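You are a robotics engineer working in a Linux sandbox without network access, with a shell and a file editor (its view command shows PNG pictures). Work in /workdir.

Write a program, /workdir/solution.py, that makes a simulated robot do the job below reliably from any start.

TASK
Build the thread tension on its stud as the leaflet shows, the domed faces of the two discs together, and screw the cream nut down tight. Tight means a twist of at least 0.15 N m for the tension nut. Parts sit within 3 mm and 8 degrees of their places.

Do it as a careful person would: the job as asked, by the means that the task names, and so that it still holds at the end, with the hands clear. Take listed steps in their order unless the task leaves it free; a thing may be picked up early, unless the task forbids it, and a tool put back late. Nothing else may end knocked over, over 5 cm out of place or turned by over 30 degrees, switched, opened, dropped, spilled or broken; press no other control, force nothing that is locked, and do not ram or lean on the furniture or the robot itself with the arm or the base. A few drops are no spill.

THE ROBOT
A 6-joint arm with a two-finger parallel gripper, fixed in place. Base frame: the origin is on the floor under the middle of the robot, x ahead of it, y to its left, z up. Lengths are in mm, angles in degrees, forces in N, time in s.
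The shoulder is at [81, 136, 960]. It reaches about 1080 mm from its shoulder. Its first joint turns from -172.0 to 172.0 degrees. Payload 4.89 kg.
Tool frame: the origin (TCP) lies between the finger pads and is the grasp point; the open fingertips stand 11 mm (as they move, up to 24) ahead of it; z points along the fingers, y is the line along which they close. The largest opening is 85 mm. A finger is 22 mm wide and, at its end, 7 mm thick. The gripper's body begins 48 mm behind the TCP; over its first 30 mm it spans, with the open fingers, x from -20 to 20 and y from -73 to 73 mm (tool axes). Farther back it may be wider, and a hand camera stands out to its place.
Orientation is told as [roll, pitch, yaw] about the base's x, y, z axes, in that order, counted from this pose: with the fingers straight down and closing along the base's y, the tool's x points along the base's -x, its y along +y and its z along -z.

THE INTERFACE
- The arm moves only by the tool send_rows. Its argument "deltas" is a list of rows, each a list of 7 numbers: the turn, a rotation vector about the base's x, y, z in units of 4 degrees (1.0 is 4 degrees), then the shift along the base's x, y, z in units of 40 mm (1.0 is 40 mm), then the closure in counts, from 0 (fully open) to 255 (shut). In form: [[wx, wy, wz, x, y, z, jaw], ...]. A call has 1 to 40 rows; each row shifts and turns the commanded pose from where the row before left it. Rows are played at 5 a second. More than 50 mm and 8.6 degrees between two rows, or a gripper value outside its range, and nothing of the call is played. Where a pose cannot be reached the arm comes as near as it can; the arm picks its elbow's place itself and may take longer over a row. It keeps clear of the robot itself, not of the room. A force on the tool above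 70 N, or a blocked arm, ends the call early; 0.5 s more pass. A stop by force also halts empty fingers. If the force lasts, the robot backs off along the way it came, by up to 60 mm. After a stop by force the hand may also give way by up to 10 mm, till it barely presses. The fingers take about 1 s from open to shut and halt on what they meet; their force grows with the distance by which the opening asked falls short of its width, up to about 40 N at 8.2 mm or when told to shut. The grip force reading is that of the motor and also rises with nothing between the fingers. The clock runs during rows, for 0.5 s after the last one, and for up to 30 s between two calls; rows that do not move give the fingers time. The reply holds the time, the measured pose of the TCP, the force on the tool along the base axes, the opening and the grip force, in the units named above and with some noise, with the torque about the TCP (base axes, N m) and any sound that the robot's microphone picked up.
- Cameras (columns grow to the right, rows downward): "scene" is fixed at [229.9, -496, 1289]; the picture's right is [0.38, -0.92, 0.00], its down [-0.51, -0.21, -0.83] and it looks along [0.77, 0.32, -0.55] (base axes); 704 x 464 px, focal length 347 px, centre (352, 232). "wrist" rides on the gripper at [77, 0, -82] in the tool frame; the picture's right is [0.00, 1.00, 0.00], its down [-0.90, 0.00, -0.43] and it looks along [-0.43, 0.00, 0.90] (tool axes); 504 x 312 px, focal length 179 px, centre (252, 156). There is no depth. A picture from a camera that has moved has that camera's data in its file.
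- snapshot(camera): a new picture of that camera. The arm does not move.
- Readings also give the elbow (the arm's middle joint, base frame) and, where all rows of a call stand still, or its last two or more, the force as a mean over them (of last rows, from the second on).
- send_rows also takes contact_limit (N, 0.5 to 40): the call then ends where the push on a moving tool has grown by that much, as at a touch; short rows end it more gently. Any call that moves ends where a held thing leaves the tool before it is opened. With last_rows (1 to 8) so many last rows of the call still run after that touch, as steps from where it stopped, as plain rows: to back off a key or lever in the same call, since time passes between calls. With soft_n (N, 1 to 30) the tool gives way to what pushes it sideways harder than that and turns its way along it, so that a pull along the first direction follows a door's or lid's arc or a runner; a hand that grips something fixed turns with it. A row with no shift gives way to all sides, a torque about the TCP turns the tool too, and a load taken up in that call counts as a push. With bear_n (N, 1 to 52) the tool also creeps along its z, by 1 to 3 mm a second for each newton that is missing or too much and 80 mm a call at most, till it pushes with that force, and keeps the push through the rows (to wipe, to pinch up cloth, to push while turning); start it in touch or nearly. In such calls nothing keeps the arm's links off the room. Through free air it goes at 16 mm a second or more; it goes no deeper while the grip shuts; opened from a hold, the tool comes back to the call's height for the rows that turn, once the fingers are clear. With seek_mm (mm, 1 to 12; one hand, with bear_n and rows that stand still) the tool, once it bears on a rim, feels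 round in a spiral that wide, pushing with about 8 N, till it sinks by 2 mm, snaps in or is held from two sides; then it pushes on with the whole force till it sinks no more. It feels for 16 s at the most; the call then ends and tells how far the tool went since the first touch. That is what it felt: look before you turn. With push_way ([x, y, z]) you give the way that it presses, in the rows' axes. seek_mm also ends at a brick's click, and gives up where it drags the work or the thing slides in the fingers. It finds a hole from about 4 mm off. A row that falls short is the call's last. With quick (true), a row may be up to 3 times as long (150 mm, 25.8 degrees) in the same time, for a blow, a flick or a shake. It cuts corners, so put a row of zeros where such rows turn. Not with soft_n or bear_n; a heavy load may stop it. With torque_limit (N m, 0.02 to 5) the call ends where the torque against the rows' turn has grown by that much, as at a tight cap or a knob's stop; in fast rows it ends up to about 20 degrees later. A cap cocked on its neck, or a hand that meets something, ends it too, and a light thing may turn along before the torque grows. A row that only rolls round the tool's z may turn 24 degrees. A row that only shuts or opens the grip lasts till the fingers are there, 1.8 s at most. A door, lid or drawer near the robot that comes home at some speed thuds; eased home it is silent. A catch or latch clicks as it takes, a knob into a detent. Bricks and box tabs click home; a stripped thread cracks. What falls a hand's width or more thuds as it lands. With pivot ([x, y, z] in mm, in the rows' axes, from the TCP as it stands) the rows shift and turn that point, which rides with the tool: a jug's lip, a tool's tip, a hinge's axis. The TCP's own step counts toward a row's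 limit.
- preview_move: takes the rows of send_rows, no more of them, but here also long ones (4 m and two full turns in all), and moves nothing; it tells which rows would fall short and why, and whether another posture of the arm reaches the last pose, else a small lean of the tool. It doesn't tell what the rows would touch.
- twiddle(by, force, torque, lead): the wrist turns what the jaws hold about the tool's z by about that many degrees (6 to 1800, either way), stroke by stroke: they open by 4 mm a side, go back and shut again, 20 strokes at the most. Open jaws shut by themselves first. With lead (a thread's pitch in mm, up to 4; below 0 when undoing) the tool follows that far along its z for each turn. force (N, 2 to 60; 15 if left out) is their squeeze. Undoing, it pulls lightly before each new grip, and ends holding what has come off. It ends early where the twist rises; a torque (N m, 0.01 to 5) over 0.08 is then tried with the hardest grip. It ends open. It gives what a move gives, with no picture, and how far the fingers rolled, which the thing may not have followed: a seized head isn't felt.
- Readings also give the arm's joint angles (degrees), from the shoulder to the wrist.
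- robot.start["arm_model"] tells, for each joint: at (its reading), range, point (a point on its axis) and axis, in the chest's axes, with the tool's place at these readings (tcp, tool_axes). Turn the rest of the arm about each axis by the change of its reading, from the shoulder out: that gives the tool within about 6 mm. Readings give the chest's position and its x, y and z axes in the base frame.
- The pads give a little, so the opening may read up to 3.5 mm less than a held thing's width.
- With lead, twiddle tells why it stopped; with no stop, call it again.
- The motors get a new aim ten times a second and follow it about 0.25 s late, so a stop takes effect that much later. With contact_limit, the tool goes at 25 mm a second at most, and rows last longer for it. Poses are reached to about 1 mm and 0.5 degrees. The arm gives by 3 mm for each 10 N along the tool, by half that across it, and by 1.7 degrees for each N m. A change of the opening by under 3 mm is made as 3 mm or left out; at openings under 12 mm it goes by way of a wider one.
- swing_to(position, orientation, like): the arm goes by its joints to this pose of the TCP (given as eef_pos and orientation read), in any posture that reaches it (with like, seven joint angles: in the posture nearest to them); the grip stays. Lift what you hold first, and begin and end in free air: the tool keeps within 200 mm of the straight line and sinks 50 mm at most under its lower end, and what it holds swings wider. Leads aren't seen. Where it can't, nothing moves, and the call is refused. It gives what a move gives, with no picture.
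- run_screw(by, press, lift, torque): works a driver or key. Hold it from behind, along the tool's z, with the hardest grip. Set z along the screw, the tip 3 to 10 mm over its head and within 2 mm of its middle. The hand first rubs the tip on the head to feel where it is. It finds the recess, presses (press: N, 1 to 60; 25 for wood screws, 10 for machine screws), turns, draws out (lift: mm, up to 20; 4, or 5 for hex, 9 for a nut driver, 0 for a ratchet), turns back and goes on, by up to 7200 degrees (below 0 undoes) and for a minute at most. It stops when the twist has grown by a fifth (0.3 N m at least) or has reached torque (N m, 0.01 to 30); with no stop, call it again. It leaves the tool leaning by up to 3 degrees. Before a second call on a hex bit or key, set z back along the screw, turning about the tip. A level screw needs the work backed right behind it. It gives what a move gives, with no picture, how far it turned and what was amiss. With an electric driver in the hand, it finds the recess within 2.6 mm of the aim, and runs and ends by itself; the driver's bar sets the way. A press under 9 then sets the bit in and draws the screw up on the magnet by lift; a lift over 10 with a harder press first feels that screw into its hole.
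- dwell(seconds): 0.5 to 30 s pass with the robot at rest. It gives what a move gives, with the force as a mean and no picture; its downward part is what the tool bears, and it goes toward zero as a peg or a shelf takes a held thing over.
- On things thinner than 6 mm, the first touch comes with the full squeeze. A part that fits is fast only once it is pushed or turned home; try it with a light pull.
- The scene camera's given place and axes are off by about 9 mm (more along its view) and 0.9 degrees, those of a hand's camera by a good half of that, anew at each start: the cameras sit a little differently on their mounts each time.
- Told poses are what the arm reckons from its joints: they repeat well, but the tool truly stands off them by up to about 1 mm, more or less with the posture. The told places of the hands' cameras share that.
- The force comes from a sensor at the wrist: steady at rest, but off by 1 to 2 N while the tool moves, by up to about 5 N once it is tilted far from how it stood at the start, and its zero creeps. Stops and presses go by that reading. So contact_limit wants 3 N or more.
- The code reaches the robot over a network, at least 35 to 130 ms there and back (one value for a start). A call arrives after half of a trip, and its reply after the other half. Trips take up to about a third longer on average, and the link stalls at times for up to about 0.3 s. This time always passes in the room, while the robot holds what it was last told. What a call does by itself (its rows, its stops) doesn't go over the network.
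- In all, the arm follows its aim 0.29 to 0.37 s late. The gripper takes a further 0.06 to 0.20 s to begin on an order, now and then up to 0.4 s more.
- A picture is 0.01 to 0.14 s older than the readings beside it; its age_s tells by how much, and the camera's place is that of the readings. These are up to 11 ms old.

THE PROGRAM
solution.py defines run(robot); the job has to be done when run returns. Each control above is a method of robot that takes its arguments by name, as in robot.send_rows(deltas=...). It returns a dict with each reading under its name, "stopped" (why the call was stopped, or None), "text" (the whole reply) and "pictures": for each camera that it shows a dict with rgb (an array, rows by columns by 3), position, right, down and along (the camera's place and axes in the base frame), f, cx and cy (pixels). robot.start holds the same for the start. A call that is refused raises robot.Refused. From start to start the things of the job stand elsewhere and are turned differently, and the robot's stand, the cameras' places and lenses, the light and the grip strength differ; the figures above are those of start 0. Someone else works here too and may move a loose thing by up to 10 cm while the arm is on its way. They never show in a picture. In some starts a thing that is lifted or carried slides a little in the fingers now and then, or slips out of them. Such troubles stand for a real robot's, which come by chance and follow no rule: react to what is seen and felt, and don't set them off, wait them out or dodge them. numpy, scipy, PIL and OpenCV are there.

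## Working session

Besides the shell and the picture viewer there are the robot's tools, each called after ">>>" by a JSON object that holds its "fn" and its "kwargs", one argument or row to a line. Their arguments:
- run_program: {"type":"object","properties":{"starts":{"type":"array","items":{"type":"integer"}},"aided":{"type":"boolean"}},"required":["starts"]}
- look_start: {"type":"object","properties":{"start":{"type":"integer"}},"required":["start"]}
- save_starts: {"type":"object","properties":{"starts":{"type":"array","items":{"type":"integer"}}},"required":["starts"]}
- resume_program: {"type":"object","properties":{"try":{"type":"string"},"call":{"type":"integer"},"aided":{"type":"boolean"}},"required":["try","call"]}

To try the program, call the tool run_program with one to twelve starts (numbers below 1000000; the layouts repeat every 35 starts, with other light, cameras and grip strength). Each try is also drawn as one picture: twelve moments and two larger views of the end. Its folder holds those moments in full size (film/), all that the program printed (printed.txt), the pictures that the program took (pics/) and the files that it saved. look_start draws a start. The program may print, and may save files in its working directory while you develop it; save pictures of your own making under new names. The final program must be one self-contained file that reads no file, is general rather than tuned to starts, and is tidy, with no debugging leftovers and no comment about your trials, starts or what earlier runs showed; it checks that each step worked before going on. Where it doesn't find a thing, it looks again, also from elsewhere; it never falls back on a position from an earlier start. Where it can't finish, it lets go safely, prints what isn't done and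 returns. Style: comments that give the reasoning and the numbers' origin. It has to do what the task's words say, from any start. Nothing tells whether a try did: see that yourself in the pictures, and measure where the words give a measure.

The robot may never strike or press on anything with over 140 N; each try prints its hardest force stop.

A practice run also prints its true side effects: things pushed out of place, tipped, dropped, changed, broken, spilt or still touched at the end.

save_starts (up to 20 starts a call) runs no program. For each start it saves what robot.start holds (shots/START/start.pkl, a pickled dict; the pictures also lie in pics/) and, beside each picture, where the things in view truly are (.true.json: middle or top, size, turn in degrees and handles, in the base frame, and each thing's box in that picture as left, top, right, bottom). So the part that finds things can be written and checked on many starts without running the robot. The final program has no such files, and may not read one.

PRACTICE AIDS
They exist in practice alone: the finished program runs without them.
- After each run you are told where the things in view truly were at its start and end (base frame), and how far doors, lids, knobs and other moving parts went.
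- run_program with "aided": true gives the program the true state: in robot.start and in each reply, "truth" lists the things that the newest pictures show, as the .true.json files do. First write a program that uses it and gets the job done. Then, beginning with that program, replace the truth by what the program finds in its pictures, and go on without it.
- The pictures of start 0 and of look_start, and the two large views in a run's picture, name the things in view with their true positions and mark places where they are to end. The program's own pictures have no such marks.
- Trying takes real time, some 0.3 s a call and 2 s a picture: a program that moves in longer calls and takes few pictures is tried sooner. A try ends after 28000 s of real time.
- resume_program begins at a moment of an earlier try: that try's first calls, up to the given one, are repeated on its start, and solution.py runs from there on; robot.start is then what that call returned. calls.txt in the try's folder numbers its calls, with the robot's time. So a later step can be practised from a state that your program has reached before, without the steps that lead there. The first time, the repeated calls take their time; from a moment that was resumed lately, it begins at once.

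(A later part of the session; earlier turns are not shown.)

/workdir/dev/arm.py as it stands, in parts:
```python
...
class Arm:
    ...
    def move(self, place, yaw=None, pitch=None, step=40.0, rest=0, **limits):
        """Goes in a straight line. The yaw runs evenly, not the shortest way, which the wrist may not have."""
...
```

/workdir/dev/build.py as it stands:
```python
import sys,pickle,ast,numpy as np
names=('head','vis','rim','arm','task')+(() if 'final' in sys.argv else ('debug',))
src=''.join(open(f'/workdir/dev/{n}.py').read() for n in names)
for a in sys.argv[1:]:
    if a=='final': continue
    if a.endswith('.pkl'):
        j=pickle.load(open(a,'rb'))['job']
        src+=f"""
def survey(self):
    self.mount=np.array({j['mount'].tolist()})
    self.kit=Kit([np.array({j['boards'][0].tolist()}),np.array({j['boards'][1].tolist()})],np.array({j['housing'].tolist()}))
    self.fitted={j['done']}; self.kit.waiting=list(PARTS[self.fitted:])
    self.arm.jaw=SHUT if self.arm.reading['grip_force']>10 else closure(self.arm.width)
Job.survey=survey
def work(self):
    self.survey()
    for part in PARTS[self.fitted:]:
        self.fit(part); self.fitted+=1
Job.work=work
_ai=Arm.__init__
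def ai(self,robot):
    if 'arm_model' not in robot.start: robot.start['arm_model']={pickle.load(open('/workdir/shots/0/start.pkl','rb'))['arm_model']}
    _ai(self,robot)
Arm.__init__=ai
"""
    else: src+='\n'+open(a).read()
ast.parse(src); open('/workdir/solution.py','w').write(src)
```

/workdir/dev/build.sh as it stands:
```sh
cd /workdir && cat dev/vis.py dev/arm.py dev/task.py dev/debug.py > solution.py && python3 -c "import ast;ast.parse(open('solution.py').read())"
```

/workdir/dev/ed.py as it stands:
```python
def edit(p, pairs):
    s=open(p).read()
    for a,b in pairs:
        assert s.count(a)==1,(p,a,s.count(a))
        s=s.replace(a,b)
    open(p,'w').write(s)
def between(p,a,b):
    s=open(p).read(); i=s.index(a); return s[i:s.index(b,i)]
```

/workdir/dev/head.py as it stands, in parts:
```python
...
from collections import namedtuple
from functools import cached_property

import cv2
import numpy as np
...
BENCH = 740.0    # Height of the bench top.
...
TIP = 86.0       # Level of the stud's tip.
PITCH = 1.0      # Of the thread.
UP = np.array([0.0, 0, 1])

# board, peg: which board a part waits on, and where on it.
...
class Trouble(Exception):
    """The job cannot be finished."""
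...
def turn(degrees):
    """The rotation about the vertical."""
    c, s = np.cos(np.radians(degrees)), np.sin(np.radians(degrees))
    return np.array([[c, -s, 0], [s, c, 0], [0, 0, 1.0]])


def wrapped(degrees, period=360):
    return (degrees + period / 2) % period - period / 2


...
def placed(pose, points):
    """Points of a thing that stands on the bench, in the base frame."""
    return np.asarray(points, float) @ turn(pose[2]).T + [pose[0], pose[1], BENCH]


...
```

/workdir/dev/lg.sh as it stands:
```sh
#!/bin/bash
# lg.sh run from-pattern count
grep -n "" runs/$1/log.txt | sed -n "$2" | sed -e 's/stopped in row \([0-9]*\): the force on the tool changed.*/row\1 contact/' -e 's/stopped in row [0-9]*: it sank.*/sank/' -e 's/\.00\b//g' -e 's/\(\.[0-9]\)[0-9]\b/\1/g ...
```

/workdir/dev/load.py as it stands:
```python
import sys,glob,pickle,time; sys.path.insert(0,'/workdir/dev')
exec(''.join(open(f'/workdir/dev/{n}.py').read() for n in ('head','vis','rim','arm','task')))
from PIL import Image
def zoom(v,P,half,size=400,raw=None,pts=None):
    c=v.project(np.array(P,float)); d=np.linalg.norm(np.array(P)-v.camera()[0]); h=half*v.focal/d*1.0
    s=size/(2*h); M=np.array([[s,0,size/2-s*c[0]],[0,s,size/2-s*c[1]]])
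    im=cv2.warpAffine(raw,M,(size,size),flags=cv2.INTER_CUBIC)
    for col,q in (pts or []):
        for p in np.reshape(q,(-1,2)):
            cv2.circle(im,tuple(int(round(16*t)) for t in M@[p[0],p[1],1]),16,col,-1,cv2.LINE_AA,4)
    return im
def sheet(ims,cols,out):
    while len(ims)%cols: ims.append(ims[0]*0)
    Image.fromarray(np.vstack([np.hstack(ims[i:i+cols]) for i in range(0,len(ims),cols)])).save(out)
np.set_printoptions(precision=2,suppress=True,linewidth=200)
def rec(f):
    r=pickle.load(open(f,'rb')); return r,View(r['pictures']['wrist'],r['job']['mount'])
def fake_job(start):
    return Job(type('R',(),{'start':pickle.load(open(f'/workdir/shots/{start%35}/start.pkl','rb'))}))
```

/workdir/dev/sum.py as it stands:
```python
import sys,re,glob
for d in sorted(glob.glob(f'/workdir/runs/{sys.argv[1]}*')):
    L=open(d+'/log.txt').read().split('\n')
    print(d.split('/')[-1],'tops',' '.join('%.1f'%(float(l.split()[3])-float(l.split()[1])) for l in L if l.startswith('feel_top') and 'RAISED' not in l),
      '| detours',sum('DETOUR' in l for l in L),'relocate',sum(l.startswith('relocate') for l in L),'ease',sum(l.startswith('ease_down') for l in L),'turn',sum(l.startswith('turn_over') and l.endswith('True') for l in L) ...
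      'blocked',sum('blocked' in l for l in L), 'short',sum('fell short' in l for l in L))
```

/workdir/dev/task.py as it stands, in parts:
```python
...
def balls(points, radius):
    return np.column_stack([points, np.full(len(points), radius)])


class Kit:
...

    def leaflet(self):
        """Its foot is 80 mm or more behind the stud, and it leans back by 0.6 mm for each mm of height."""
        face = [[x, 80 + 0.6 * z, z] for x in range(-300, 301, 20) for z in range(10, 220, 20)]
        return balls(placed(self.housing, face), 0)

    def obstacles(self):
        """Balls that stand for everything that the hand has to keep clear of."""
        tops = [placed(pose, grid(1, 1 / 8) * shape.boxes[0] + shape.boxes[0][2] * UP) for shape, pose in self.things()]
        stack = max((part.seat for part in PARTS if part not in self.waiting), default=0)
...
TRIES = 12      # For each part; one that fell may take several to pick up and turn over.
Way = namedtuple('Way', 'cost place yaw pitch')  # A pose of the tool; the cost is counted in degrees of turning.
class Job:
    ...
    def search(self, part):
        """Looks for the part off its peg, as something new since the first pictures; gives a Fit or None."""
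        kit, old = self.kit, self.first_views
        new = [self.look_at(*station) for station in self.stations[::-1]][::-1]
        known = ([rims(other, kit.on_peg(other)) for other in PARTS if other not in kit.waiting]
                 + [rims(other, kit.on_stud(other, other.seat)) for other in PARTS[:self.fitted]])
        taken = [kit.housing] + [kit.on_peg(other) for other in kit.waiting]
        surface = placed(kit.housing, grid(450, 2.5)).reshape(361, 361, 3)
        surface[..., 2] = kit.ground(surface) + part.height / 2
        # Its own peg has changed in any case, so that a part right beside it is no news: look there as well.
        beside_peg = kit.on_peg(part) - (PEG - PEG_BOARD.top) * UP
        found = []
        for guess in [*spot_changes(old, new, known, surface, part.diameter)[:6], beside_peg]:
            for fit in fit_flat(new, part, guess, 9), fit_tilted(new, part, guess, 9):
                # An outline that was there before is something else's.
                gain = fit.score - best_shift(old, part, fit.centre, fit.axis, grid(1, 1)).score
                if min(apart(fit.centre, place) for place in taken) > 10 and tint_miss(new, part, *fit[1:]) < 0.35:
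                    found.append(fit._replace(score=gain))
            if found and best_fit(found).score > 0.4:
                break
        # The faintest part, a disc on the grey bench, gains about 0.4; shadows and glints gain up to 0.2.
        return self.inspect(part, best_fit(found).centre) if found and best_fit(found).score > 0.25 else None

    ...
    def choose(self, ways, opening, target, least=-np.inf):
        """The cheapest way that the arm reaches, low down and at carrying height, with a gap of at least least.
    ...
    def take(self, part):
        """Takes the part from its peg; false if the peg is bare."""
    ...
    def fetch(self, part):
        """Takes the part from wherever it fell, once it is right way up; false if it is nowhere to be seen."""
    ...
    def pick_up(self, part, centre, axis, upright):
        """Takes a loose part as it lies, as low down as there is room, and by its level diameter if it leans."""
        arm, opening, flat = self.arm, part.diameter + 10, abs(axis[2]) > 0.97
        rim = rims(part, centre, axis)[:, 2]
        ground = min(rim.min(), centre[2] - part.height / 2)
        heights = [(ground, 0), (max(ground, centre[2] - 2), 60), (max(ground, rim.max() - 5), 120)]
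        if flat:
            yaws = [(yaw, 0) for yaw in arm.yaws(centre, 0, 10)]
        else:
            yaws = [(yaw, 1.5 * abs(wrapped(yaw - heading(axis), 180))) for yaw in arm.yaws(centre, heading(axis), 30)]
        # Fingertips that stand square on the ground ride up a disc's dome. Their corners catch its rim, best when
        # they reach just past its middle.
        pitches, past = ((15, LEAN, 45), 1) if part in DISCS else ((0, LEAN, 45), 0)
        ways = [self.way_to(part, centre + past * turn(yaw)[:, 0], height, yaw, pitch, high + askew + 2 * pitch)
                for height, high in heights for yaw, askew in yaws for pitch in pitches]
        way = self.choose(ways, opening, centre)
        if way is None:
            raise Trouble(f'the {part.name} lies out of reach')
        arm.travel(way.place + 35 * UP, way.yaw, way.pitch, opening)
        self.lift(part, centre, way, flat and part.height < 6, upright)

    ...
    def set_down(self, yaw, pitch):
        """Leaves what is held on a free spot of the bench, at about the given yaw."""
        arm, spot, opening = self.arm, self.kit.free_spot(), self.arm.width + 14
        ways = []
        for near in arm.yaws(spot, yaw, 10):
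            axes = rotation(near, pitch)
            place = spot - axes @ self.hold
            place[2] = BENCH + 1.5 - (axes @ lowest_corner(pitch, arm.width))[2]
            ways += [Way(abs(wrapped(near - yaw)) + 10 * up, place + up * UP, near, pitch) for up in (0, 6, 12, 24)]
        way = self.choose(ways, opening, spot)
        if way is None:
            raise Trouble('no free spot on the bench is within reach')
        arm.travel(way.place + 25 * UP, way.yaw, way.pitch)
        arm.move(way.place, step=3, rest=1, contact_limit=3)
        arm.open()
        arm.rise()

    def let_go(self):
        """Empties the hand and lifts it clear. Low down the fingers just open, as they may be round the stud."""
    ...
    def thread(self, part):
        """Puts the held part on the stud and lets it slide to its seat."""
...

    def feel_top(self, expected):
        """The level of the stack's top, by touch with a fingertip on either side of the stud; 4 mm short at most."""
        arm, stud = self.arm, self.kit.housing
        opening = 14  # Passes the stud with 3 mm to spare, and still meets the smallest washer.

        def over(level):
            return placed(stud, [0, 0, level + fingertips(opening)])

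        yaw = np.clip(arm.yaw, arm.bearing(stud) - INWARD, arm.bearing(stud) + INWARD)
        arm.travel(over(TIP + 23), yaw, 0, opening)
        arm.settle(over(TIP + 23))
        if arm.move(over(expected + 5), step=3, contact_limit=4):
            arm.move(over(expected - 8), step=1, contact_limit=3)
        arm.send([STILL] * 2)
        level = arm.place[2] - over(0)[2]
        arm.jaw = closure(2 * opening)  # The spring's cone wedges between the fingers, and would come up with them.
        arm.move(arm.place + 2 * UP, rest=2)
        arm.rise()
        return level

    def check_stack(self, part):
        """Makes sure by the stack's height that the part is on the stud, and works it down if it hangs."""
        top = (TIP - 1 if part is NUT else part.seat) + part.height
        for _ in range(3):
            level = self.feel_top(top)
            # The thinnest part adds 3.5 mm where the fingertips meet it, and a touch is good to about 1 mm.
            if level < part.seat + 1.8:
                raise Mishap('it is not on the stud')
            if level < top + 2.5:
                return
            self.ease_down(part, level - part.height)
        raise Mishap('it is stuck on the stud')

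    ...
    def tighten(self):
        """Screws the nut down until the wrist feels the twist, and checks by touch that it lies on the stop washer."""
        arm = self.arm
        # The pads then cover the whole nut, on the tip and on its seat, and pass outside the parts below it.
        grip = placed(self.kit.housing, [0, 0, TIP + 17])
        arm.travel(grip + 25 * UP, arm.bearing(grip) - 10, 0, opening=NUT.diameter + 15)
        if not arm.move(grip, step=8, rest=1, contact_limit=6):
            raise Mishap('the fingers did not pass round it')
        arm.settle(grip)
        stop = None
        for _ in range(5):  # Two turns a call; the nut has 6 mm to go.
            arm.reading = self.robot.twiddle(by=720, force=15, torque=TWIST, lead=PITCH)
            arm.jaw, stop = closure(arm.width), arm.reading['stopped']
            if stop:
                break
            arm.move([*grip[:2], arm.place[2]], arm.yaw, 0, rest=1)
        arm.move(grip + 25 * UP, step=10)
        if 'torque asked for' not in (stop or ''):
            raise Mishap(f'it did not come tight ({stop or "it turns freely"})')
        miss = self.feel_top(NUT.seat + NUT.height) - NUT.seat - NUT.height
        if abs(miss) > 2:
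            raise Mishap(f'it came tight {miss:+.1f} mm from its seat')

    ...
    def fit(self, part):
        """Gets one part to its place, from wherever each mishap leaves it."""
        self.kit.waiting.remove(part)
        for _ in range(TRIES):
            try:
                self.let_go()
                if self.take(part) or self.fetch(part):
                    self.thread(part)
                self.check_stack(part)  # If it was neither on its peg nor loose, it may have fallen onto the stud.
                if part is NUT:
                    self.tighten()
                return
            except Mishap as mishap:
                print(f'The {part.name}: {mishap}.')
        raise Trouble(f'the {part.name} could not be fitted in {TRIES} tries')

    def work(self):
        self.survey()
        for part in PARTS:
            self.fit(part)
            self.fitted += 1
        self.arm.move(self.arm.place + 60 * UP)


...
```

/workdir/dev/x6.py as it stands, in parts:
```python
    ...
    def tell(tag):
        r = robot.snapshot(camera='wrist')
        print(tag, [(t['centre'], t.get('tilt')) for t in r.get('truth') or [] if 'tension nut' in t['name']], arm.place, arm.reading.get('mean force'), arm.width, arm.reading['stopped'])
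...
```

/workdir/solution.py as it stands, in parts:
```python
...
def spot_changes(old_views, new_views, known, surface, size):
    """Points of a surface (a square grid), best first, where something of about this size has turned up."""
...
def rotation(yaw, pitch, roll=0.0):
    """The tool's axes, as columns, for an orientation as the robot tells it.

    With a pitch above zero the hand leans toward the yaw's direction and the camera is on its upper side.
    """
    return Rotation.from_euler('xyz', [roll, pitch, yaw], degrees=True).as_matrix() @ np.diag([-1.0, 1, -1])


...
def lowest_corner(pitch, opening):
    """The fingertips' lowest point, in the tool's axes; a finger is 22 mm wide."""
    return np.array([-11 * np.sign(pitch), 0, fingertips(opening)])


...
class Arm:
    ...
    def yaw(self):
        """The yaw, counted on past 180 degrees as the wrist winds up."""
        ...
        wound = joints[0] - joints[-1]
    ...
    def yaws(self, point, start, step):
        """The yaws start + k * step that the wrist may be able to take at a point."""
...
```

>>> {"fn": "run_program", "kwargs": {
  "starts": [20,31,15,9,12,27],
  "aided": true
}}

```text
start 20: the program ran to its end; ended at 841 s after 748 calls; force stops 0; side effects: tension barrel on the floor; picture: runs/043_start20/film.png
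truly, at the start (base frame, mm): check spring barrel middle [614.0, -317.0, 770.0], turned 142.0 degrees; felt washer middle [885.0, -447.0, 766.0], turned -175.0 degrees; tension disc middle [577.0, -364.0, 766.0], turned 142.0 degrees; tension disc middle [880.0, -387.0, 766.0], turned -175.0 degrees; tension nut middle [829.0, -452.0, 770.0], turned -175.0 degrees; yellow lead middle [340.0, -374.0, 743.0]; yellow plug middle [285.0, -507.0, 748.0], turned -180.0 degrees; yellow plug middle [395.0, -507.0, 748.0], turned 180.0 degrees; blue plug middle [235.0, -499.0, 747.0], turned 180.0 degrees
truly, at the end (base frame, mm): check spring barrel middle [681.0, 51.0, 6.0], turned -173.0 degrees; felt washer middle [720.0, -438.0, 773.0], turned -2.0 degrees; tension disc middle [880.0, -387.0, 766.0], turned -175.0 degrees; release washer middle [658.0, -351.0, 766.0], turned 142.0 degrees; cone spring middle [824.0, -392.0, 772.0], turned -175.0 degrees; stop washer middle [621.0, -398.0, 766.0], turned 142.0 degrees; tension nut middle [829.0, -452.0, 770.0], turned -175.0 degrees; leaflet middle [759.0, -610.0, 873.0], turned 179.0 degrees; peg board middle [617.0, -357.0, 754.0], turned 142.0 degrees; peg board middle [854.0, -420.0, 754.0], turned -175.0 degrees; thumb nut middle [1051.0, -398.0, 770.0], turned 180.0 degrees; ram middle [1077.0, -488.0, 794.0], turned -180.0 degrees; return spring middle [1107.0, -398.0, 789.0], turned 180.0 degrees; yellow lead middle [340.0, -374.0, 743.0]; edge fence middle [1100.0, -573.0, 753.0], turned 180.0 degrees; pin rack middle [1135.0, -488.0, 758.0], turned -180.0 degrees
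The check spring barrel: it slipped out of the fingers.
The felt washer: it slipped out of the fingers.
The felt washer: it would not come up.
The felt washer: it is not on the stud.
The felt washer: it is not on the stud.
The felt washer: it is not on the stud.
The felt washer: it is not on the stud.
The felt washer: it is not on the stud.
The felt washer: it is not on the stud.
The felt washer: it is not on the stud.
The felt washer: it is not on the stud.
The felt washer: it is not on the stud.
The felt washer: it is not on the stud.
Stopped: the felt washer could not be fitted in 12 tries. Not fitted: felt washer, disc with its dome up, disc with its dome down, release washer, cone spring, stop washer, tension nut.

start 31: the program ran to its end; ended at 2135 s after 1983 calls; force stops 0; side effects: none; picture: runs/043_start31/film.png
truly, at the start (base frame, mm): check spring barrel middle [405.0, -460.0, 770.0], turned -178.0 degrees; felt washer middle [820.0, -482.0, 766.0], turned -168.0 degrees; tension disc middle [407.0, -520.0, 766.0], turned -178.0 degrees; tension disc middle [808.0, -423.0, 766.0], turned -168.0 degrees; release washer middle [461.0, -457.0, 766.0], turned -178.0 degrees; cone spring middle [753.0, -435.0, 772.0], turned -168.0 degrees; stop washer middle [463.0, -517.0, 766.0], turned -178.0 degrees; tension nut middle [766.0, -494.0, 770.0], turned -168.0 degrees; peg board middle [434.0, -489.0, 754.0], turned -178.0 degrees; leaflet middle [622.0, -667.0, 873.0], turned -179.0 degrees; yellow plug middle [295.0, -557.0, 748.0], turned 180.0 degrees; yellow lead middle [240.0, -424.0, 743.0]
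truly, at the end (base frame, mm): tension disc middle [620.0, -488.0, 793.0], turned -52.0 degrees; release washer middle [620.0, -488.0, 797.0], turned -107.0 degrees; cone spring middle [620.0, -488.0, 807.0], turned 92.0 degrees; tension nut middle [620.0, -488.0, 831.0], turned -59.0 degrees; leaflet middle [622.0, -667.0, 873.0], turned -179.0 degrees; peg board middle [789.0, -459.0, 754.0], turned -168.0 degrees; peg board middle [434.0, -488.0, 754.0], turned -178.0 degrees; thumb nut middle [951.0, -448.0, 770.0], turned 180.0 degrees; yellow plug middle [295.0, -557.0, 748.0], turned 180.0 degrees; ram middle [977.0, -538.0, 794.0], turned -180.0 degrees; return spring middle [1007.0, -448.0, 789.0], turned 180.0 degrees; yellow lead middle [240.0, -424.0, 743.0]; edge fence middle [1000.0, -623.0, 753.0], turned 180.0 degrees; pivot pin middle [1035.0, -538.0, 769.0], turned 180.0 degrees
The check spring barrel: it slipped out of the fingers.
The check spring barrel: it could not be gripped.
The check spring barrel: it could not be gripped.
The check spring barrel: it could not be gripped.
The check spring barrel: it could not be gripped.
The felt washer: it slipped out of the fingers.
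The felt washer: it slipped out of the fingers.
The disc with its dome up: it slipped out of the fingers.
The disc with its dome up: it could not be gripped.
The disc with its dome up: it could not be gripped.
The disc with its dome up: it could not be gripped.
The disc with its dome up: it could not be gripped.
The disc with its dome down: it slipped out of the fingers.
The release washer: it slipped out of the fingers.
The cone spring: it slipped out of the fingers.
The cone spring: it slipped out of the fingers.
The cone spring: it slipped out of the fingers.
The cone spring: it could not be gripped.
The cone spring: it slipped out of the fingers.
The stop washer: it slipped out of the fingers.
The stop washer: it slipped out of the fingers.
The tension nut: it slipped out of the fingers.
All eight parts are on the stud and the nut is tight.

start 15: the program ran to its end; ended at 2312 s after 2135 calls; force stops 0; side effects: none; picture: runs/043_start15/film.png
truly, at the start (base frame, mm): check spring barrel middle [611.0, -313.0, 770.0], turned 146.0 degrees; felt washer middle [892.0, -381.0, 766.0], turned -153.0 degrees; tension disc middle [578.0, -363.0, 766.0], turned 146.0 degrees; tension disc middle [865.0, -328.0, 766.0], turned -153.0 degrees; release washer middle [658.0, -344.0, 766.0], turned 146.0 degrees; cone spring middle [815.0, -353.0, 772.0], turned -153.0 degrees; stop washer middle [624.0, -394.0, 766.0], turned 146.0 degrees; tension nut middle [842.0, -406.0, 770.0], turned -153.0 degrees; peg board middle [618.0, -353.0, 754.0], turned 146.0 degrees; yellow lead middle [340.0, -374.0, 743.0]; yellow plug middle [395.0, -507.0, 748.0], turned 180.0 degrees
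truly, at the end (base frame, mm): tension disc middle [720.0, -438.0, 793.0], turned -104.0 degrees; release washer middle [720.0, -438.0, 797.0], turned 73.0 degrees; cone spring middle [699.0, -399.0, 748.0], turned -25.0 degrees; stop washer middle [622.0, -392.0, 766.0], turned 146.0 degrees; tension nut middle [843.0, -406.0, 770.0], turned -153.0 degrees; peg board middle [616.0, -351.0, 754.0], turned 146.0 degrees; peg board middle [855.0, -367.0, 754.0], turned -153.0 degrees; leaflet middle [686.0, -643.0, 873.0], turned 180.0 degrees; yellow plug middle [395.0, -507.0, 748.0], turned 180.0 degrees; thumb nut middle [1051.0, -398.0, 770.0], turned 180.0 degrees; yellow lead middle [340.0, -374.0, 743.0]; ram middle [1077.0, -488.0, 794.0], turned -180.0 degrees; return spring middle [1107.0, -398.0, 789.0], turned 180.0 degrees
The check spring barrel: it slipped out of the fingers.
The felt washer: it slipped out of the fingers.
The disc with its dome up: it slipped out of the fingers.
The disc with its dome up: it could not be gripped.
The disc with its dome up: it slipped out of the fingers.
The disc with its dome up: it could not be gripped.
The disc with its dome up: it slipped out of the fingers.
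The disc with its dome up: it slipped out of the fingers.
The disc with its dome down: it slipped out of the fingers.
The disc with its dome down: it could not be gripped.
The disc with its dome down: it could not be gripped.
The disc with its dome down: it could not be gripped.
The release washer: it slipped out of the fingers.
The cone spring: it slipped out of the fingers.
The cone spring: it slipped out of the fingers.
The cone spring: it could not be gripped.
The cone spring: it could not be gripped.
The cone spring: it could not be gripped.
The cone spring: it could not be gripped.
The cone spring: it could not be gripped.
The cone spring: it could not be gripped.
The cone spring: it could not be gripped.
The cone spring: it could not be gripped.
The cone spring: it could not be gripped.
The cone spring: it could not be gripped.
Stopped: the cone spring could not be fitted in 12 tries. Not fitted: cone spring, stop washer, tension nut.

start 9: the program ran to its end; ended at 1175 s after 1083 calls; force stops 0; side effects: none; picture: runs/043_start9/film.png
truly, at the start (base frame, mm): check spring barrel middle [537.0, -307.0, 770.0], turned 169.0 degrees; tension disc middle [525.0, -365.0, 766.0], turned 169.0 degrees; tension nut middle [859.0, -431.0, 770.0], turned -178.0 degrees; blue plug middle [235.0, -499.0, 747.0], turned 180.0 degrees; yellow plug middle [285.0, -507.0, 748.0], turned -180.0 degrees; yellow lead middle [340.0, -374.0, 743.0]; yellow plug middle [395.0, -507.0, 748.0], turned 180.0 degrees
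truly, at the end (base frame, mm): tension disc middle [720.0, -438.0, 789.0], turned 80.0 degrees; tension disc middle [720.0, -438.0, 793.0], turned -179.0 degrees; release washer middle [720.0, -438.0, 797.0], turned 166.0 degrees; cone spring middle [720.0, -438.0, 807.0], turned -96.0 degrees; tension nut middle [720.0, -438.0, 831.0], turned -49.0 degrees; leaflet middle [720.0, -622.0, 873.0], turned -179.0 degrees; peg board middle [886.0, -400.0, 754.0], turned -178.0 degrees; peg board middle [559.0, -342.0, 754.0], turned 169.0 degrees; thumb nut middle [1051.0, -398.0, 770.0], turned 180.0 degrees; yellow plug middle [395.0, -507.0, 748.0], turned 180.0 degrees; ram middle [1077.0, -488.0, 794.0], turned -180.0 degrees; return spring middle [1107.0, -398.0, 789.0], turned 180.0 degrees; yellow lead middle [340.0, -374.0, 743.0]; edge fence middle [1100.0, -573.0, 753.0], turned 180.0 degrees
The check spring barrel: it slipped out of the fingers.
The felt washer: it slipped out of the fingers.
The disc with its dome up: it slipped out of the fingers.
The disc with its dome down: it slipped out of the fingers.
The release washer: it slipped out of the fingers.
The cone spring: it slipped out of the fingers.
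The stop washer: it slipped out of the fingers.
The tension nut: it slipped out of the fingers.
All eight parts are on the stud and the nut is tight.

start 12: the program ran to its end; ended at 1522 s after 1200 calls; force stops 0; side effects: none; picture: runs/043_start12/film.png
truly, at the start (base frame, mm): check spring barrel middle [263.0, 557.0, 770.0], turned -105.0 degrees; felt washer middle [405.0, 870.0, 766.0], turned -84.0 degrees; tension disc middle [321.0, 542.0, 766.0], turned -105.0 degrees; tension disc middle [346.0, 864.0, 766.0], turned -84.0 degrees; release washer middle [277.0, 611.0, 766.0], turned -105.0 degrees; cone spring middle [351.0, 808.0, 772.0], turned -84.0 degrees; stop washer middle [335.0, 596.0, 766.0], turned -105.0 degrees; tension nut middle [411.0, 814.0, 770.0], turned -84.0 degrees; peg board middle [299.0, 577.0, 754.0], turned -105.0 degrees; yellow lead middle [324.0, 340.0, 743.0]; yellow plug middle [457.0, 395.0, 748.0], turned -90.0 degrees; yellow plug middle [457.0, 285.0, 748.0], turned -90.0 degrees; blue plug middle [449.0, 235.0, 747.0], turned -90.0 degrees
truly, at the end (base frame, mm): check spring barrel middle [388.0, 720.0, 777.0], turned -13.0 degrees; felt washer middle [388.0, 720.0, 785.0], turned -161.0 degrees; tension disc middle [388.0, 720.0, 789.0], turned 3.0 degrees; tension disc middle [469.0, 777.0, 742.0], turned -96.0 degrees; cone spring middle [352.0, 809.0, 772.0], turned -84.0 degrees; tension nut middle [411.0, 815.0, 770.0], turned -84.0 degrees; leaflet middle [604.0, 690.0, 873.0], turned -90.0 degrees; peg board middle [378.0, 840.0, 754.0], turned -84.0 degrees; peg board middle [299.0, 577.0, 754.0], turned -105.0 degrees; yellow plug middle [457.0, 395.0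, 748.0], turned -90.0 degrees; ram middle [438.0, 1077.0, 794.0], turned -90.0 degrees; yellow lead middle [324.0, 340.0, 743.0]; thumb nut middle [348.0, 1051.0, 770.0], turned -90.0 degrees; yellow plug middle [457.0, 285.0, 748.0], turned -90.0 degrees; edge fence middle [523.0, 1100.0, 753.0], turned -90.0 degrees
The check spring barrel: it slipped out of the fingers.
The felt washer: it slipped out of the fingers.
The disc with its dome up: it slipped out of the fingers.
The disc with its dome down: it slipped out of the fingers.
The disc with its dome down: it could not be gripped.
The disc with its dome down: it could not be gripped.
The disc with its dome down: it could not be gripped.
The disc with its dome down: it could not be gripped.
The disc with its dome down: it could not be gripped.
The disc with its dome down: it could not be gripped.
The disc with its dome down: it could not be gripped.
The disc with its dome down: it could not be gripped.
The disc with its dome down: it could not be gripped.
The disc with its dome down: it could not be gripped.
The disc with its dome down: it could not be gripped.
Stopped: the disc with its dome down could not be fitted in 12 tries. Not fitted: disc with its dome down, release washer, cone spring, stop washer, tension nut.

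start 27: the program ran to its end; ended at 2173 s after 1950 calls; force stops 0; side effects: none; picture: runs/043_start27/film.png
truly, at the start (base frame, mm): check spring barrel middle [451.0, -431.0, 770.0], turned 173.0 degrees; felt washer middle [821.0, -458.0, 766.0], turned 171.0 degrees; tension disc middle [443.0, -491.0, 766.0], turned 173.0 degrees; tension disc middle [830.0, -399.0, 766.0], turned 171.0 degrees; release washer middle [506.0, -438.0, 766.0], turned 173.0 degrees; cone spring middle [774.0, -390.0, 772.0], turned 171.0 degrees; stop washer middle [499.0, -498.0, 766.0], turned 173.0 degrees; tension nut middle [765.0, -449.0, 770.0], turned 171.0 degrees; peg board middle [475.0, -464.0, 754.0], turned 173.0 degrees; leaflet middle [541.0, -695.0, 873.0], turned 178.0 degrees; yellow plug middle [295.0, -557.0, 748.0], turned 180.0 degrees; yellow lead middle [240.0, -424.0, 743.0]
truly, at the end (base frame, mm): tension disc middle [620.0, -488.0, 789.0], turned 112.0 degrees; tension disc middle [620.0, -488.0, 793.0], turned -37.0 degrees; release washer middle [620.0, -488.0, 797.0], turned 72.0 degrees; cone spring middle [628.0, -401.0, 748.0], turned -132.0 degrees; stop washer middle [620.0, -488.0, 801.0], turned -106.0 degrees; tension nut middle [768.0, -450.0, 772.0], turned 179.0 degrees; peg board middle [479.0, -467.0, 754.0], turned 173.0 degrees; leaflet middle [541.0, -696.0, 873.0], turned 178.0 degrees; peg board middle [798.0, -424.0, 754.0], turned 172.0 degrees; thumb nut middle [951.0, -448.0, 770.0], turned 180.0 degrees; yellow plug middle [295.0, -557.0, 748.0], turned 180.0 degrees; ram middle [977.0, -538.0, 794.0], turned -180.0 degrees; return spring middle [1007.0, -448.0, 789.0], turned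 180.0 degrees; yellow lead middle [240.0, -424.0, 743.0]; pin rack middle [1035.0, -538.0, 758.0], turned -180.0 degrees; peg board middle [1035.0, -448.0, 754.0], turned -180.0 degrees
The check spring barrel: it slipped out of the fingers.
The felt washer: it slipped out of the fingers.
The disc with its dome up: it slipped out of the fingers.
The disc with its dome up: it could not be gripped.
The disc with its dome up: it could not be gripped.
The disc with its dome up: it could not be gripped.
The disc with its dome up: it could not be gripped.
The disc with its dome up: it slipped out of the fingers.
The disc with its dome up: it could not be gripped.
The disc with its dome down: it slipped out of the fingers.
The release washer: it slipped out of the fingers.
The cone spring: it slipped out of the fingers.
The stop washer: it slipped out of the fingers.
The stop washer: it is not on the stud.
The stop washer: it is not on the stud.
The stop washer: it is not on the stud.
The stop washer: it is not on the stud.
The stop washer: it is not on the stud.
The stop washer: it is not on the stud.
The stop washer: it is not on the stud.
The stop washer: it is not on the stud.
The stop washer: it is not on the stud.
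The stop washer: it is not on the stud.
The stop washer: it is not on the stud.
Stopped: the stop washer could not be fitted in 12 tries. Not fitted: stop washer, tension nut.
```

```bash
cd /workdir; dev/lg.sh 043_start20 "7,22p" 210; echo; n=$(grep -n "DROP cone_spring" runs/043_start27/log.txt | cut -d: -f1); dev/lg.sh 043_start27 "$n,$((n+42))p" 210 | grep -v choose
```

```text
7:DROP check_spring_barrel [ 701.2 -414.7 873.3]
8:choose -> (0, [ 719.3 -435.9 843.1 ], 116.4, 30)
9:  > MISHAP it slipped out of the fingers 41.8 (715.7, -437.9, 873.2) (-0.1, 30.1, 116.4) F (0.1, -1.1, 0.6) w 0 24.4  
10:choose -> (3.5, [ 613.8 -314.9 781.0], 105.9, 30)
13:choose -> (3.5, [ 613.9 -314.3 781.0], 105.9, 30)
16:search check_spring_barrel -> None truth 015_look_at (([681. 51. 6.], 0))
17:fetch check_spring_barrel -> False
18:feel_top 43 -> 35.0
19:check_stack check_spring_barrel -> None
21:choose -> (2.5, [ 884.7 -445.1 780.9 ], 113.2, 30)

270:DROP cone_spring [ 648.8 -468.1 873.8]
272:  > MISHAP it slipped out of the fingers 1304.5 (616, -486, 872.7) (0.2, 30.2, 109) F (2, -0.1, 0.6) w 0 18.8  
279:inspect cone_spring [ 742.5 -449.1 762. ] -> (0.5, [ 742.5 -448.6 766. ], [-0.9 0.0 0.2 ]) truth 181_look_at (([ 744. -450. 762.], 111))
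280:search cone_spring -> (0.5, [ 742.5 -448.6 766. ], [-0.9 0.0 0.2 ]) truth 181_look_at (([ 744. -450. 762.], 111))
282:turn_over cone_spring [ 742.5 -448.6 766. ] [-0.9 0.0 0.2 ] 78.5 -> False
284:  > shut 1369.9 (742.5, -448.2, 778.3) (0, 0, -3) F (0.1, -0.8, -0.1) w 19.2 25.5  
285:grip [ 742.5 -448.6 766. ] (147.1, [ 742.5 -448.6 778.6], -2.8, 0) False -> True
287:set_down -89.9 0 -> None
288:inspect cone_spring [ 619.9 -407.1 747. ] -> (0.6, [ 619.9 -407.1 747. ], [-0.0 0.9 -0.3 ]) truth 189_look_at (([ 620. -408. 748.], 111))
289:search cone_spring -> (0.6, [ 619.9 -407.1 747. ], [-0.0 0.9 -0.3 ]) truth 189_look_at (([ 620. -408. 748.], 111))
291:  > shut 1432.6 (619.3, -399.9, 764.9) (-0.2, -39.9, -85.1) F (1.5, -0.9, 0.2) w 19.5 25.6  
292:grip [ 619.9 -407.1 747. ] (54.3, [ 619.3 -400.4 765.3 ], -85.2, -39.8) False -> True
294:set_down 90.2 67.7 -> None
295:turn_over cone_spring [ 619.9 -407.1 747. ] [-0.0 0.9 -0.3 ] 107.6 -> True
296:DETOUR [ 680.8 -345.5 910. ] 112.7 30
297:search cone_spring -> None truth 194_look_at (([ 628. -401. 748.], 0))
298:fetch cone_spring -> False
299:feel_top 75 -> 67.3
300:check_stack cone_spring -> None
304:  > shut 1504.9 (501.9, -497.1, 781.1) (0.2, 29.9, 100.7) F (1.5, -0.6, -0.4) w 16.9 25.8  
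305:grip [ 502.4 -499.3 766. ] (0.1, [ 501.9 -497.0 781.1 ], 100.9, 30) False -> True
307:DROP stop_washer [ 528.3 -494.9 873.5]
309:  > MISHAP it slipped out of the fingers 1511.5 (616.2, -486.1, 873.3) (0.1, 29.9, 108.5) F (0.8, -0.7, -0.7) w 0 20.3  
```

```bash
cd /workdir && python3 - <<'E'
import sys; sys.path.insert(0,'dev')
from ed import *
edit('dev/task.py', [
('''    def feel_top(self, expected):
        """The level of the stack's top, by touch with a fingertip on either side of the stud; 4 mm short at most."""
''','''    def feel_top(self, part, expected):
        """The level of the stack's top, by touch with a fingertip on either side of the stud.

        It is 4 mm short at most for what stands too high, and no lower than a little under the part's seat.
        """
'''),
("arm.move(over(expected - 8), step=1, contact_limit=3)","arm.move(over(part.seat - 3), step=1, contact_limit=3)"),
("level = self.feel_top(top)","level = self.feel_top(part, top)"),
("        miss = self.feel_top(NUT.seat + NUT.height) - NUT.seat - NUT.height\n","        top = NUT.seat + NUT.height\n        miss = self.feel_top(NUT, top) - top\n"),
])
E
sed -i "s/float(l.split()\[3\])-float(l.split()\[1\])/float(l.split()[4])-float(l.split()[2])/" dev/sum.py; cat dev/t25.py
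```

```text
exec(open('/workdir/dev/load.py').read())
d=sys.argv[1]; last=int(sys.argv[2]); part=PARTS[int(sys.argv[3])]; true=np.array(eval(sys.argv[4]),float)
F=sorted(glob.glob(d+'/[0-9]*.pkl'))
r,_=rec(F[last-1]); mount=r['job']['mount']
def V(f): return View(pickle.load(open(f,'rb'))['pictures']['wrist'],mount)
old=[V(f) for f in F[1:6]]; new=[V(f) for f in F[last-5:last]][::-1]
kit=Kit(r['job']['boards'],r['job']['housing']); n=r['job']['done']; kit.waiting=list(PARTS[n+1:])
known=([rims(o,kit.on_peg(o)) for o in PARTS if o not in kit.waiting]+[rims(o,kit.on_stud(o,o.seat)) for o in PARTS[:n]])
surface=placed(kit.housing,grid(450,2.5)).reshape(361,361,3); surface[...,2]=kit.ground(surface)+part.height/2
G=spot_changes(old,new,known,surface,part.diameter); print(len(G),G[:8])
for g in list(G[:3])+[true]:
    for fit in fit_flat(new,part,g,9),fit_tilted(new,part,g,9):
        print(g,fit,'old %.2f tint %.2f'%(best_shift(old,part,fit.centre,fit.axis,grid(1,1)).score,tint_miss(new,part,*fit[1:])))
sheet([zoom(v,true,40,240,pickle.load(open(f,'rb'))['pictures']['wrist']['rgb']) for v,f in zip(new,F[last-5:last][::-1])],5,'dev/m1.png')
```

```bash
cd /workdir && python3 dev/t25.py runs/043_start27 194 5 "[628,-401,748]" | cut -c1-200; for s in "15 cone_spring" "12 disc_with_its_dome_down"; do set -- $s; echo == $1; tail -22 runs/043_start$1/log.txt | grep -v -E "likeness|relocate|take " | sed -e 's/\.00\b//g' | cut -c1-220; done
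```

```text
26 [[ 814.86 -396.41  762.  ]
 [ 507.79 -502.65  762.  ]
 [ 829.4  -898.85  748.  ]
 [ 457.7  -480.35  762.  ]
 [ 805.1  -453.95  762.  ]
 [1071.71 -852.87  748.  ]
 [ 492.76 -495.21  762.  ]
 [ 627.37 -399.67  748.  ]]
[ 814.86 -396.41  762.  ] Fit(score=np.float32(0.18566506), centre=array([ 820.61, -397.16,  762.  ]), axis=array([0., 0., 1.])) old 0.25 tint 0.32
[ 814.86 -396.41  762.  ] Fit(score=np.float32(0.39733964), centre=array([ 827.36, -397.41,  764.5 ]), axis=array([-0.33,  0.02, -0.94])) old 0.58 tint 0.31
[ 507.79 -502.65  762.  ] Fit(score=np.float32(0.7179235), centre=array([ 500.79, -502.65,  762.  ]), axis=array([0., 0., 1.])) old 0.42 tint 0.41
[ 507.79 -502.65  762.  ] Fit(score=np.float32(0.8386351), centre=array([ 502.29, -500.65,  757.5 ]), axis=array([-0.1 , -0.03, -0.99])) old 0.39 tint 0.45
[ 829.4  -898.85  748.  ] Fit(score=np.float32(0.13121143), centre=array([ 821.9, -894.1,  748. ]), axis=array([0., 0., 1.])) old 0.12 tint 0.22
[ 829.4  -898.85  748.  ] Fit(score=np.float32(0.19939853), centre=array([ 821.9 , -896.85,  744.  ]), axis=array([0.9 , 0.43, 0.01])) old 0.15 tint 0.22
[ 628. -401.  748.] Fit(score=np.float32(0.4679417), centre=array([ 627.25, -399.25,  748.  ]), axis=array([0., 0., 1.])) old 0.03 tint 0.02
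[ 628. -401.  748.] Fit(score=np.float32(0.5001718), centre=array([ 628.5, -400.5,  744.5]), axis=array([ 0.11, -0.27,  0.96])) old 0.03 tint 0.02
== 15
  > STOP 2233.50 (697.70, -399.80, 793.90) (-0.10, -0.40, -5.70) F (-0.20, -0.20, 0.80) w 30.40 0 stopped in row 2: the force on the tool changed by as much as was asked; the commanded pos 
grip [ 697.86 -399.83 747.5 ] (832.77, [ 697.86 -399.83 763.28], -5.58, 0) False -> False
fetch RAISED Mishap('it could not be gripped')
choose -> (91.24, [ 812.99 -353.54 781.09], -160, 30)
DETOUR [ 799.49 -289.87 940. ] 125.19 30
choose -> (91.24, [ 812.98 -353.3 781.09], -160, 30)
DETOUR [ 812.98 -353.3 816.09] -160 30
DETOUR [ 737.38 -283.17 910. ] 121.99 30
inspect cone_spring [ 697.36 -399.83 747. ] -> (0.69, [ 697.86 -399.83 746.5 ], [-0.65 -0.7 -0.31]) truth 342_look_at (([ 699. -399. 748.], 111))
search cone_spring -> (0.69, [ 697.86 -399.83 746.5 ], [-0.65 -0.7 -0.31]) truth 342_look_at (([ 699. -399. 748.], 111))
choose -> None
turn_over cone_spring [ 697.86 -399.83 746.5 ] [-0.65 -0.7 -0.31] 108.20 -> False
choose -> (739.52, [ 697.86 -399.83 762.28], 107.22, 0)
  > STOP 2309.40 (698.20, -400.20, 791.40) (0.10, 0, 107) F (0.10, 0, 1.60) w 30.40 0.40 stopped in row 3: the force on the tool changed by as much as was asked; the commanded pos 
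  > STOP 2310.60 (698.10, -400.20, 791.40) (0.10, 0, 107) F (0.20, -0.40, 1.80) w 30 0.10 stopped in row 2: the force on the tool changed by as much as was asked; the commanded pos 
grip [ 697.86 -399.83 746.5 ] (739.52, [ 697.86 -399.83 762.28], 107.22, 0) False -> False
fetch RAISED Mishap('it could not be gripped')
fit RAISED Trouble('the cone spring could not be fitted in 12 tries')
== 12
fetch RAISED Mishap('it could not be gripped')
choose -> (76.41, [346.08 862.4 780.9 ], -83.92, 30)
DETOUR [346.08 862.4 815.9 ] -83.92 30
DETOUR [305.69 780.44 940. ] 219.22 30
choose -> (76.40, [346.08 862.18 780.9 ], -83.91, 30)
DETOUR [346.08 862.18 815.9 ] -83.91 30
DETOUR [283.27 724.66 910. ] 219.14 30
inspect disc_with_its_dome_down [521.38 689.64 748. ] -> (0.63, [514.88 690.14 760.5 ], [-0.98 -0.1 -0.17]) truth 180_look_at (([388. 720. 789.], 0), ([469. 777. 742.], 0))
search disc_with_its_dome_down -> (0.63, [514.88 690.14 760.5 ], [-0.98 -0.1 -0.17]) truth 180_look_at (([388. 720. 789.], 0), ([469. 777. 742.], 0))
choose -> None
turn_over disc_with_its_dome_down [514.88 690.14 760.5 ] [-0.98 -0.1 -0.17] 100.04 -> False
choose -> (1038.18, [510.84 681.13 770.81], -114.14, 45)
DETOUR [510.84 681.13 805.81] -114.14 45
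  > STOP 1519.30 (508.70, 680.70, 805.10) (-0.10, 45, -114.40) F (-5.70, -2.20, 6.70) w 38 0 stopped in row 2: the force on the tool changed by as much as was asked; the commanded pos 
  > STOP 1520.60 (508.70, 680.50, 805.20) (-0.10, 45, -114.40) F (-3.10, 0.30, 4.80) w 38 0 stopped in row 2: the force on the tool changed by as much as was asked; the commanded pos 
grip [514.88 690.14 760.5 ] (1038.18, [510.84 681.13 770.81], -114.14, 45) False -> False
fetch RAISED Mishap('it could not be gripped')
fit RAISED Trouble('the disc with its dome down could not be fitted in 12 tries')
```

View /workdir/dev/m1.png

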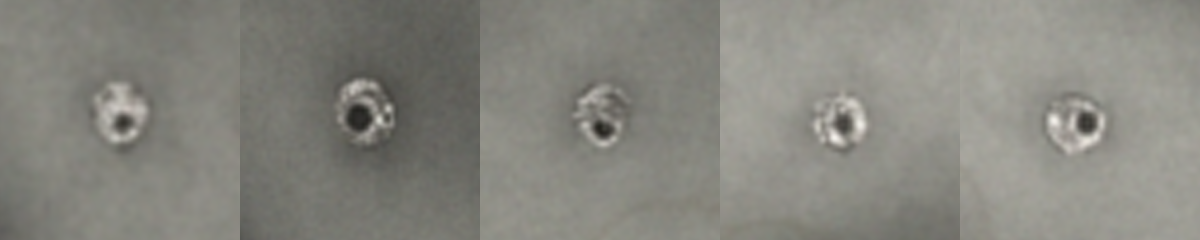

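```bash
cd /workdir && n=$(grep -n "DROP disc_with_its_dome_down" runs/043_start12/log.txt | cut -d: -f1); dev/lg.sh 043_start12 "$n,$((n+75))p" 200 | grep -v -E "DETOUR|RAISED|:inspect|turn_over" | grep -v "choose -> (7" | sed 's/disc_with_its_dome_down//' | head -34; echo; n=$(grep -n "DROP cone_spring" runs/043_start15/log.txt | cut -d: -f1); dev/lg.sh 043_start15 "$n,$((n+75))p" 200 | grep -v -E "DETOUR|RAISED|:inspect" | grep -v "choose -> (9" | head -32
```

```text
112:DROP  [382.5 740.1 873.1]
113:choose -> (0, [386.8 719.6 843.6 ], 215.4, 30)
114:  > MISHAP it slipped out of the fingers 567.7 (382.3, 739.8, 873.1) (0.1, 45.2, 168.2) F (-0.6, -1.7, 0.3) w 0 28.2  
115:choose -> (13.4, [343.9 864.6 780.9 ], 167.9, 30)
118:choose -> (13.4, [343.8 865.3 780.9 ], 168, 30)
122:search  -> (0.6, [465.9 770.2 742. ], [-0. -0. -1.]) truth 070_look_at (([388. 720. 789.], 0), ([465. 770. 742.], 0))
125:choose -> (108.9, [462.7 770.2 765.9], 180, 30)
126:  > STOP 625.6 (462.4, 770.1, 766.9) (0, 29.9, -179.8) F (-0.3, -1.4, 1.5) w 38.4 0.2 row16 contact
127:  > STOP 632.9 (462.1, 770.8, 770) (-0.2, 29.8, -179.9) F (-1.2, -1.4, 4.7) w 16.4 0.6 stopped in row 2: the held thing left the tool; the commanded pose is now the measured one 
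128:  > shut 634.8 (462.5, 770.4, 770.2) (-0.3, 29.9, -180) F (-1.0, -2.2, 8.3) w 0 24.9  
129:grip [465.9 770.2 742. ] (108.9, [462.7 770.2 765.9], 180, 30) True -> True
131:choose -> (22.0, [344.5 863.1 780.9 ], 230, 30)
134:choose -> (22.0, [344.5 863.0 780.9 ], 230, 30)
138:search  -> (0.6, [469.7 777.9 742. ], [-0. -0. -1.]) truth 081_look_at (([388. 720. 789.], 0), ([469. 777. 742.], 0))
141:choose -> (253.6, [466.8 779.5 765.9 ], 150, 30)
142:  > STOP 696.2 (465.9, 780.6, 778.6) (-0.2, 30, 149.9) F (-0.7, -1.7, -0.4) w 38.4 0 row5 contact
143:grip [469.7 777.9 742. ] (253.6, [466.8 779.5 765.9 ], 150, 30) True -> False
145:choose -> (22.0, [344.5 863.0 780.9 ], 230, 30)
148:choose -> (22.0, [344.5 863.1 780.9 ], 230, 30)
152:search  -> (0.5, [472.7 778.1 742. ], [-0. -0. -1.]) truth 092_look_at (([388. 720. 789.], 0), ([469. 777. 742.], 0))
155:choose -> (422.9, [475.4 780.4 765.6 ], 220, 15)
156:  > STOP 757.9 (475.4, 780.6, 779.8) (0, 14.8, -140.4) F (0.2, 0, 1) w 37.6 0.1 row4 contact
157:grip [472.7 778.1 742. ] (422.9, [475.4 780.4 765.6 ], 220, 15) True -> False
170:search  -> (0.6, [509.8 715.6 754. ], [ 0.8 -0.1 0.4]) truth 103_look_at (([388. 720. 789.], 0), ([469. 777. 742.], 0))
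173:choose -> (826.1, [500.1 717.0 766.1], 171.6, 45)
174:  > STOP 844.9 (499.3, 717.4, 800.6) (-0.4, 45.3, 171.4) F (-1.3, -1.9, 0.5) w 38 0 row2 contact
175:  > STOP 846.2 (500.4, 717.6, 798.3) (0.6, 45, 172.1) F (-0.7, -1.9, 0.7) w 38 0 row2 contact
176:grip [509.8 715.6 754. ] (826.1, [500.1 717.0 766.1], 171.6, 45) False -> False

305:DROP cone_spring [ 749.4 -409.9 873.8]
306:choose -> (0, [ 718.2 -436.2 843. ], 116.4, 30)
307:  > MISHAP it slipped out of the fingers 1443.1 (714.5, -438.2, 873.1) (-0.3, 30.2, 116.2) F (1.6, 1.5, -0.7) w 0 30.4  
308:choose -> (2.4, [ 813.7 -350.8 781.0], 134.8, 30)
311:choose -> (2.4, [ 813.6 -350.7 781.0], 134.8, 30)
315:search cone_spring -> (0.6, [ 733.9 -351.9 746. ], [ 0.0 -0.9 -0.3 ]) truth 200_look_at (([ 735. -352. 748.], 111))
317:turn_over cone_spring [ 733.9 -351.9 746. ] [ 0.0 -0.9 -0.3 ] 107.3 -> False
318:choose -> (18.0, [ 733.9 -351.9 761.7], 94.6, 0)
319:  > shut 1494.7 (734.2, -352.6, 764) (0, 0, 94.9) F (-2.5, 3.1, 14.2) w 19.4 40.3  
320:grip [ 733.9 -351.9 746. ] (18.0, [ 733.9 -351.9 761.7], 94.6, 0) False -> True
321:choose -> (0, [ 729.2 -367.1 765.2], -89.9, 0)
322:  > MISHAP it slipped out of the fingers 1502.5 (730.1, -362.5, 872.9) (-0.1, 0, -39.1) F (0.3, 0.5, 0.2) w 0 32 stopped in row 18: the held thing left the tool; the commanded pose is now the meas
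325:choose -> (2.4, [ 813.6 -350.7 781.0], 134.8, 30)
328:choose -> (2.4, [ 813.4 -350.6 781.0], 134.8, 30)
332:search cone_spring -> (0.6, [ 852.6 -491.1 747. ], [-0.5 0.7 -0.4 ]) truth 211_look_at (([ 853. -491. 748.], 111))
334:turn_over cone_spring [ 852.6 -491.1 747. ] [-0.5 0.7 -0.4 ] 113.5 -> False
335:choose -> (70.8, [ 851.1 -489.3 765.0], 129.2, 30)
336:  > shut 1555.9 (850.5, -489.7, 766.3) (0, 29.7, 129.1) F (1.4, 1.2, 2.7) w 19.8 41.7  
337:grip [ 852.6 -491.1 747. ] (70.8, [ 851.1 -489.3 765.0], 129.2, 30) False -> True
338:choose -> (0, [ 728.7 -365.2 767.5], 89.7, 30)
339:set_down 89.7 30 -> None
341:search cone_spring -> (0.7, [ 727.9 -368.3 746.5 ], [ 0.0 0.9 -0.4]) truth 219_look_at (([ 729. -368. 748.], 111))
342:choose -> (54.0, [ 728.0 -361.5 765.2], -91.1, -40)
343:  > shut 1609 (728, -361.2, 765.4) (-0.2, -40, -91) F (2.4, 1.6, 0.2) w 19.8 41.9  
344:grip [ 727.9 -368.3 746.5 ] (54.0, [ 728.0 -361.5 765.2], -91.1, -40) False -> True
345:choose -> (518.8, [ 711.8 -377.8 784.6 ], -150.1, 68)
346:set_down 89.8 68 -> None
347:turn_over cone_spring [ 727.9 -368.3 746.5 ] [ 0.0 0.9 -0.4] 114.9 -> True
350:search cone_spring -> (0.7, [ 726.0 -317.8 746.5 ], [ 0.7 -0.5 -0.3]) truth 227_look_at (([ 726. -317. 748.], 111))
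352:turn_over cone_spring [ 726.0 -317.8 746.5 ] [ 0.7 -0.5 -0.3] 112.5 -> False
353:choose -> (40.3, [ 726.0 -317.8 762.2], -36.8, 0)
354:  > shut 1676.9 (726.2, -318.5, 764.1) (0, 0, -37.2) F (-1.6, 1.2, 10.0) w 19.4 42.4  
```

```bash
cd /workdir && python3 - <<'E'
import sys; sys.path.insert(0,'dev')
from ed import *
edit('dev/task.py', [
("""        for guess in [*spot_changes(old, new, known, surface, part.diameter)[:6], beside_peg]:
""","""        spots = [spot for spot in spot_changes(old, new, known, surface, part.diameter) if kit.before_leaflet(spot)]
        for guess in [*spots[:12], beside_peg]:
"""),
('''    def leaflet(self):
        """Its foot is 80 mm or more behind the stud, and it leans back by 0.6 mm for each mm of height."""
        face = [[x, 80 + 0.6 * z, z] for x in range(-300, 301, 20) for z in range(10, 220, 20)]
        return balls(placed(self.housing, face), 0)
''','''    def leaflet(self):
        """Balls on its face, which leans back by 0.6 mm for each mm of height."""
        face = [[x, LEAFLET + 0.6 * z, z] for x in range(-300, 301, 20) for z in range(10, 220, 20)]
        return balls(placed(self.housing, face), 0)

    def before_leaflet(self, point):
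        return ((point - placed(self.housing, [0, 0, 0])) @ turn(self.housing[2]))[1] < LEAFLET
'''),
("""        way = self.choose(ways, opening, centre)
        if way is None:
            raise Trouble(f'the {part.name} lies out of reach')
""","""        way = self.choose(ways, opening, centre, least=-3)  # The boxes round the fingers are that much too large.
        if way is None:
            raise Trouble(f'the {part.name} lies where the fingers cannot get at it')
"""),
(between('dev/task.py',"        ways = []\n        for near in arm.yaws(spot","        way = self.choose(ways, opening, spot)"),
"""        ways = []
        for near, lean in product(arm.yaws(spot, yaw, 10), {pitch, min(pitch, 59)}):  # 59 suits the wrist at any yaw.
            axes = rotation(near, lean)
            place = spot - axes @ self.hold
            place[2] = BENCH + 1.5 - (axes @ lowest_corner(lean, arm.width))[2]
            cost = abs(wrapped(near - yaw)) + 8 * (pitch - lean)
            ways += [Way(cost + 10 * up, place + up * UP, near, lean) for up in (0, 6, 12, 24)]
"""),
(between('dev/task.py',"        self.kit.waiting.remove(part)\n","    def work(self)"),
"""        self.kit.waiting.remove(part)
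        unseen = 0
        for _ in range(TRIES):
            try:
                self.let_go()
                if self.take(part) or self.fetch(part):
                    self.thread(part)
                else:
                    unseen += 1  # It may be on the stud already, which the touch will tell.
                self.check_stack(part)
                if part is NUT:
                    self.tighten()
                return
            except Mishap as mishap:
                print(f'The {part.name}: {mishap}.')
                if unseen > 2:
                    break
        raise Trouble(f'the {part.name} could not be fitted')

"""),
])
edit('dev/head.py', [
("from functools import cached_property\n","from functools import cached_property\nfrom itertools import product\n"),
("PITCH = 1.0      # Of the thread.\n","PITCH = 1.0      # Of the thread.\nLEAFLET = 80.0   # The leaflet's foot stands at least this far behind the stud.\n"),
])
E
python3 dev/build.py final && awk 'length>120{print FILENAME": "FNR}' solution.py; python3 -m pyflakes solution.py 2>&1 | head; cp solution.py dev/final_v3.py
```

```text
python3.13: No module named pyflakes
```

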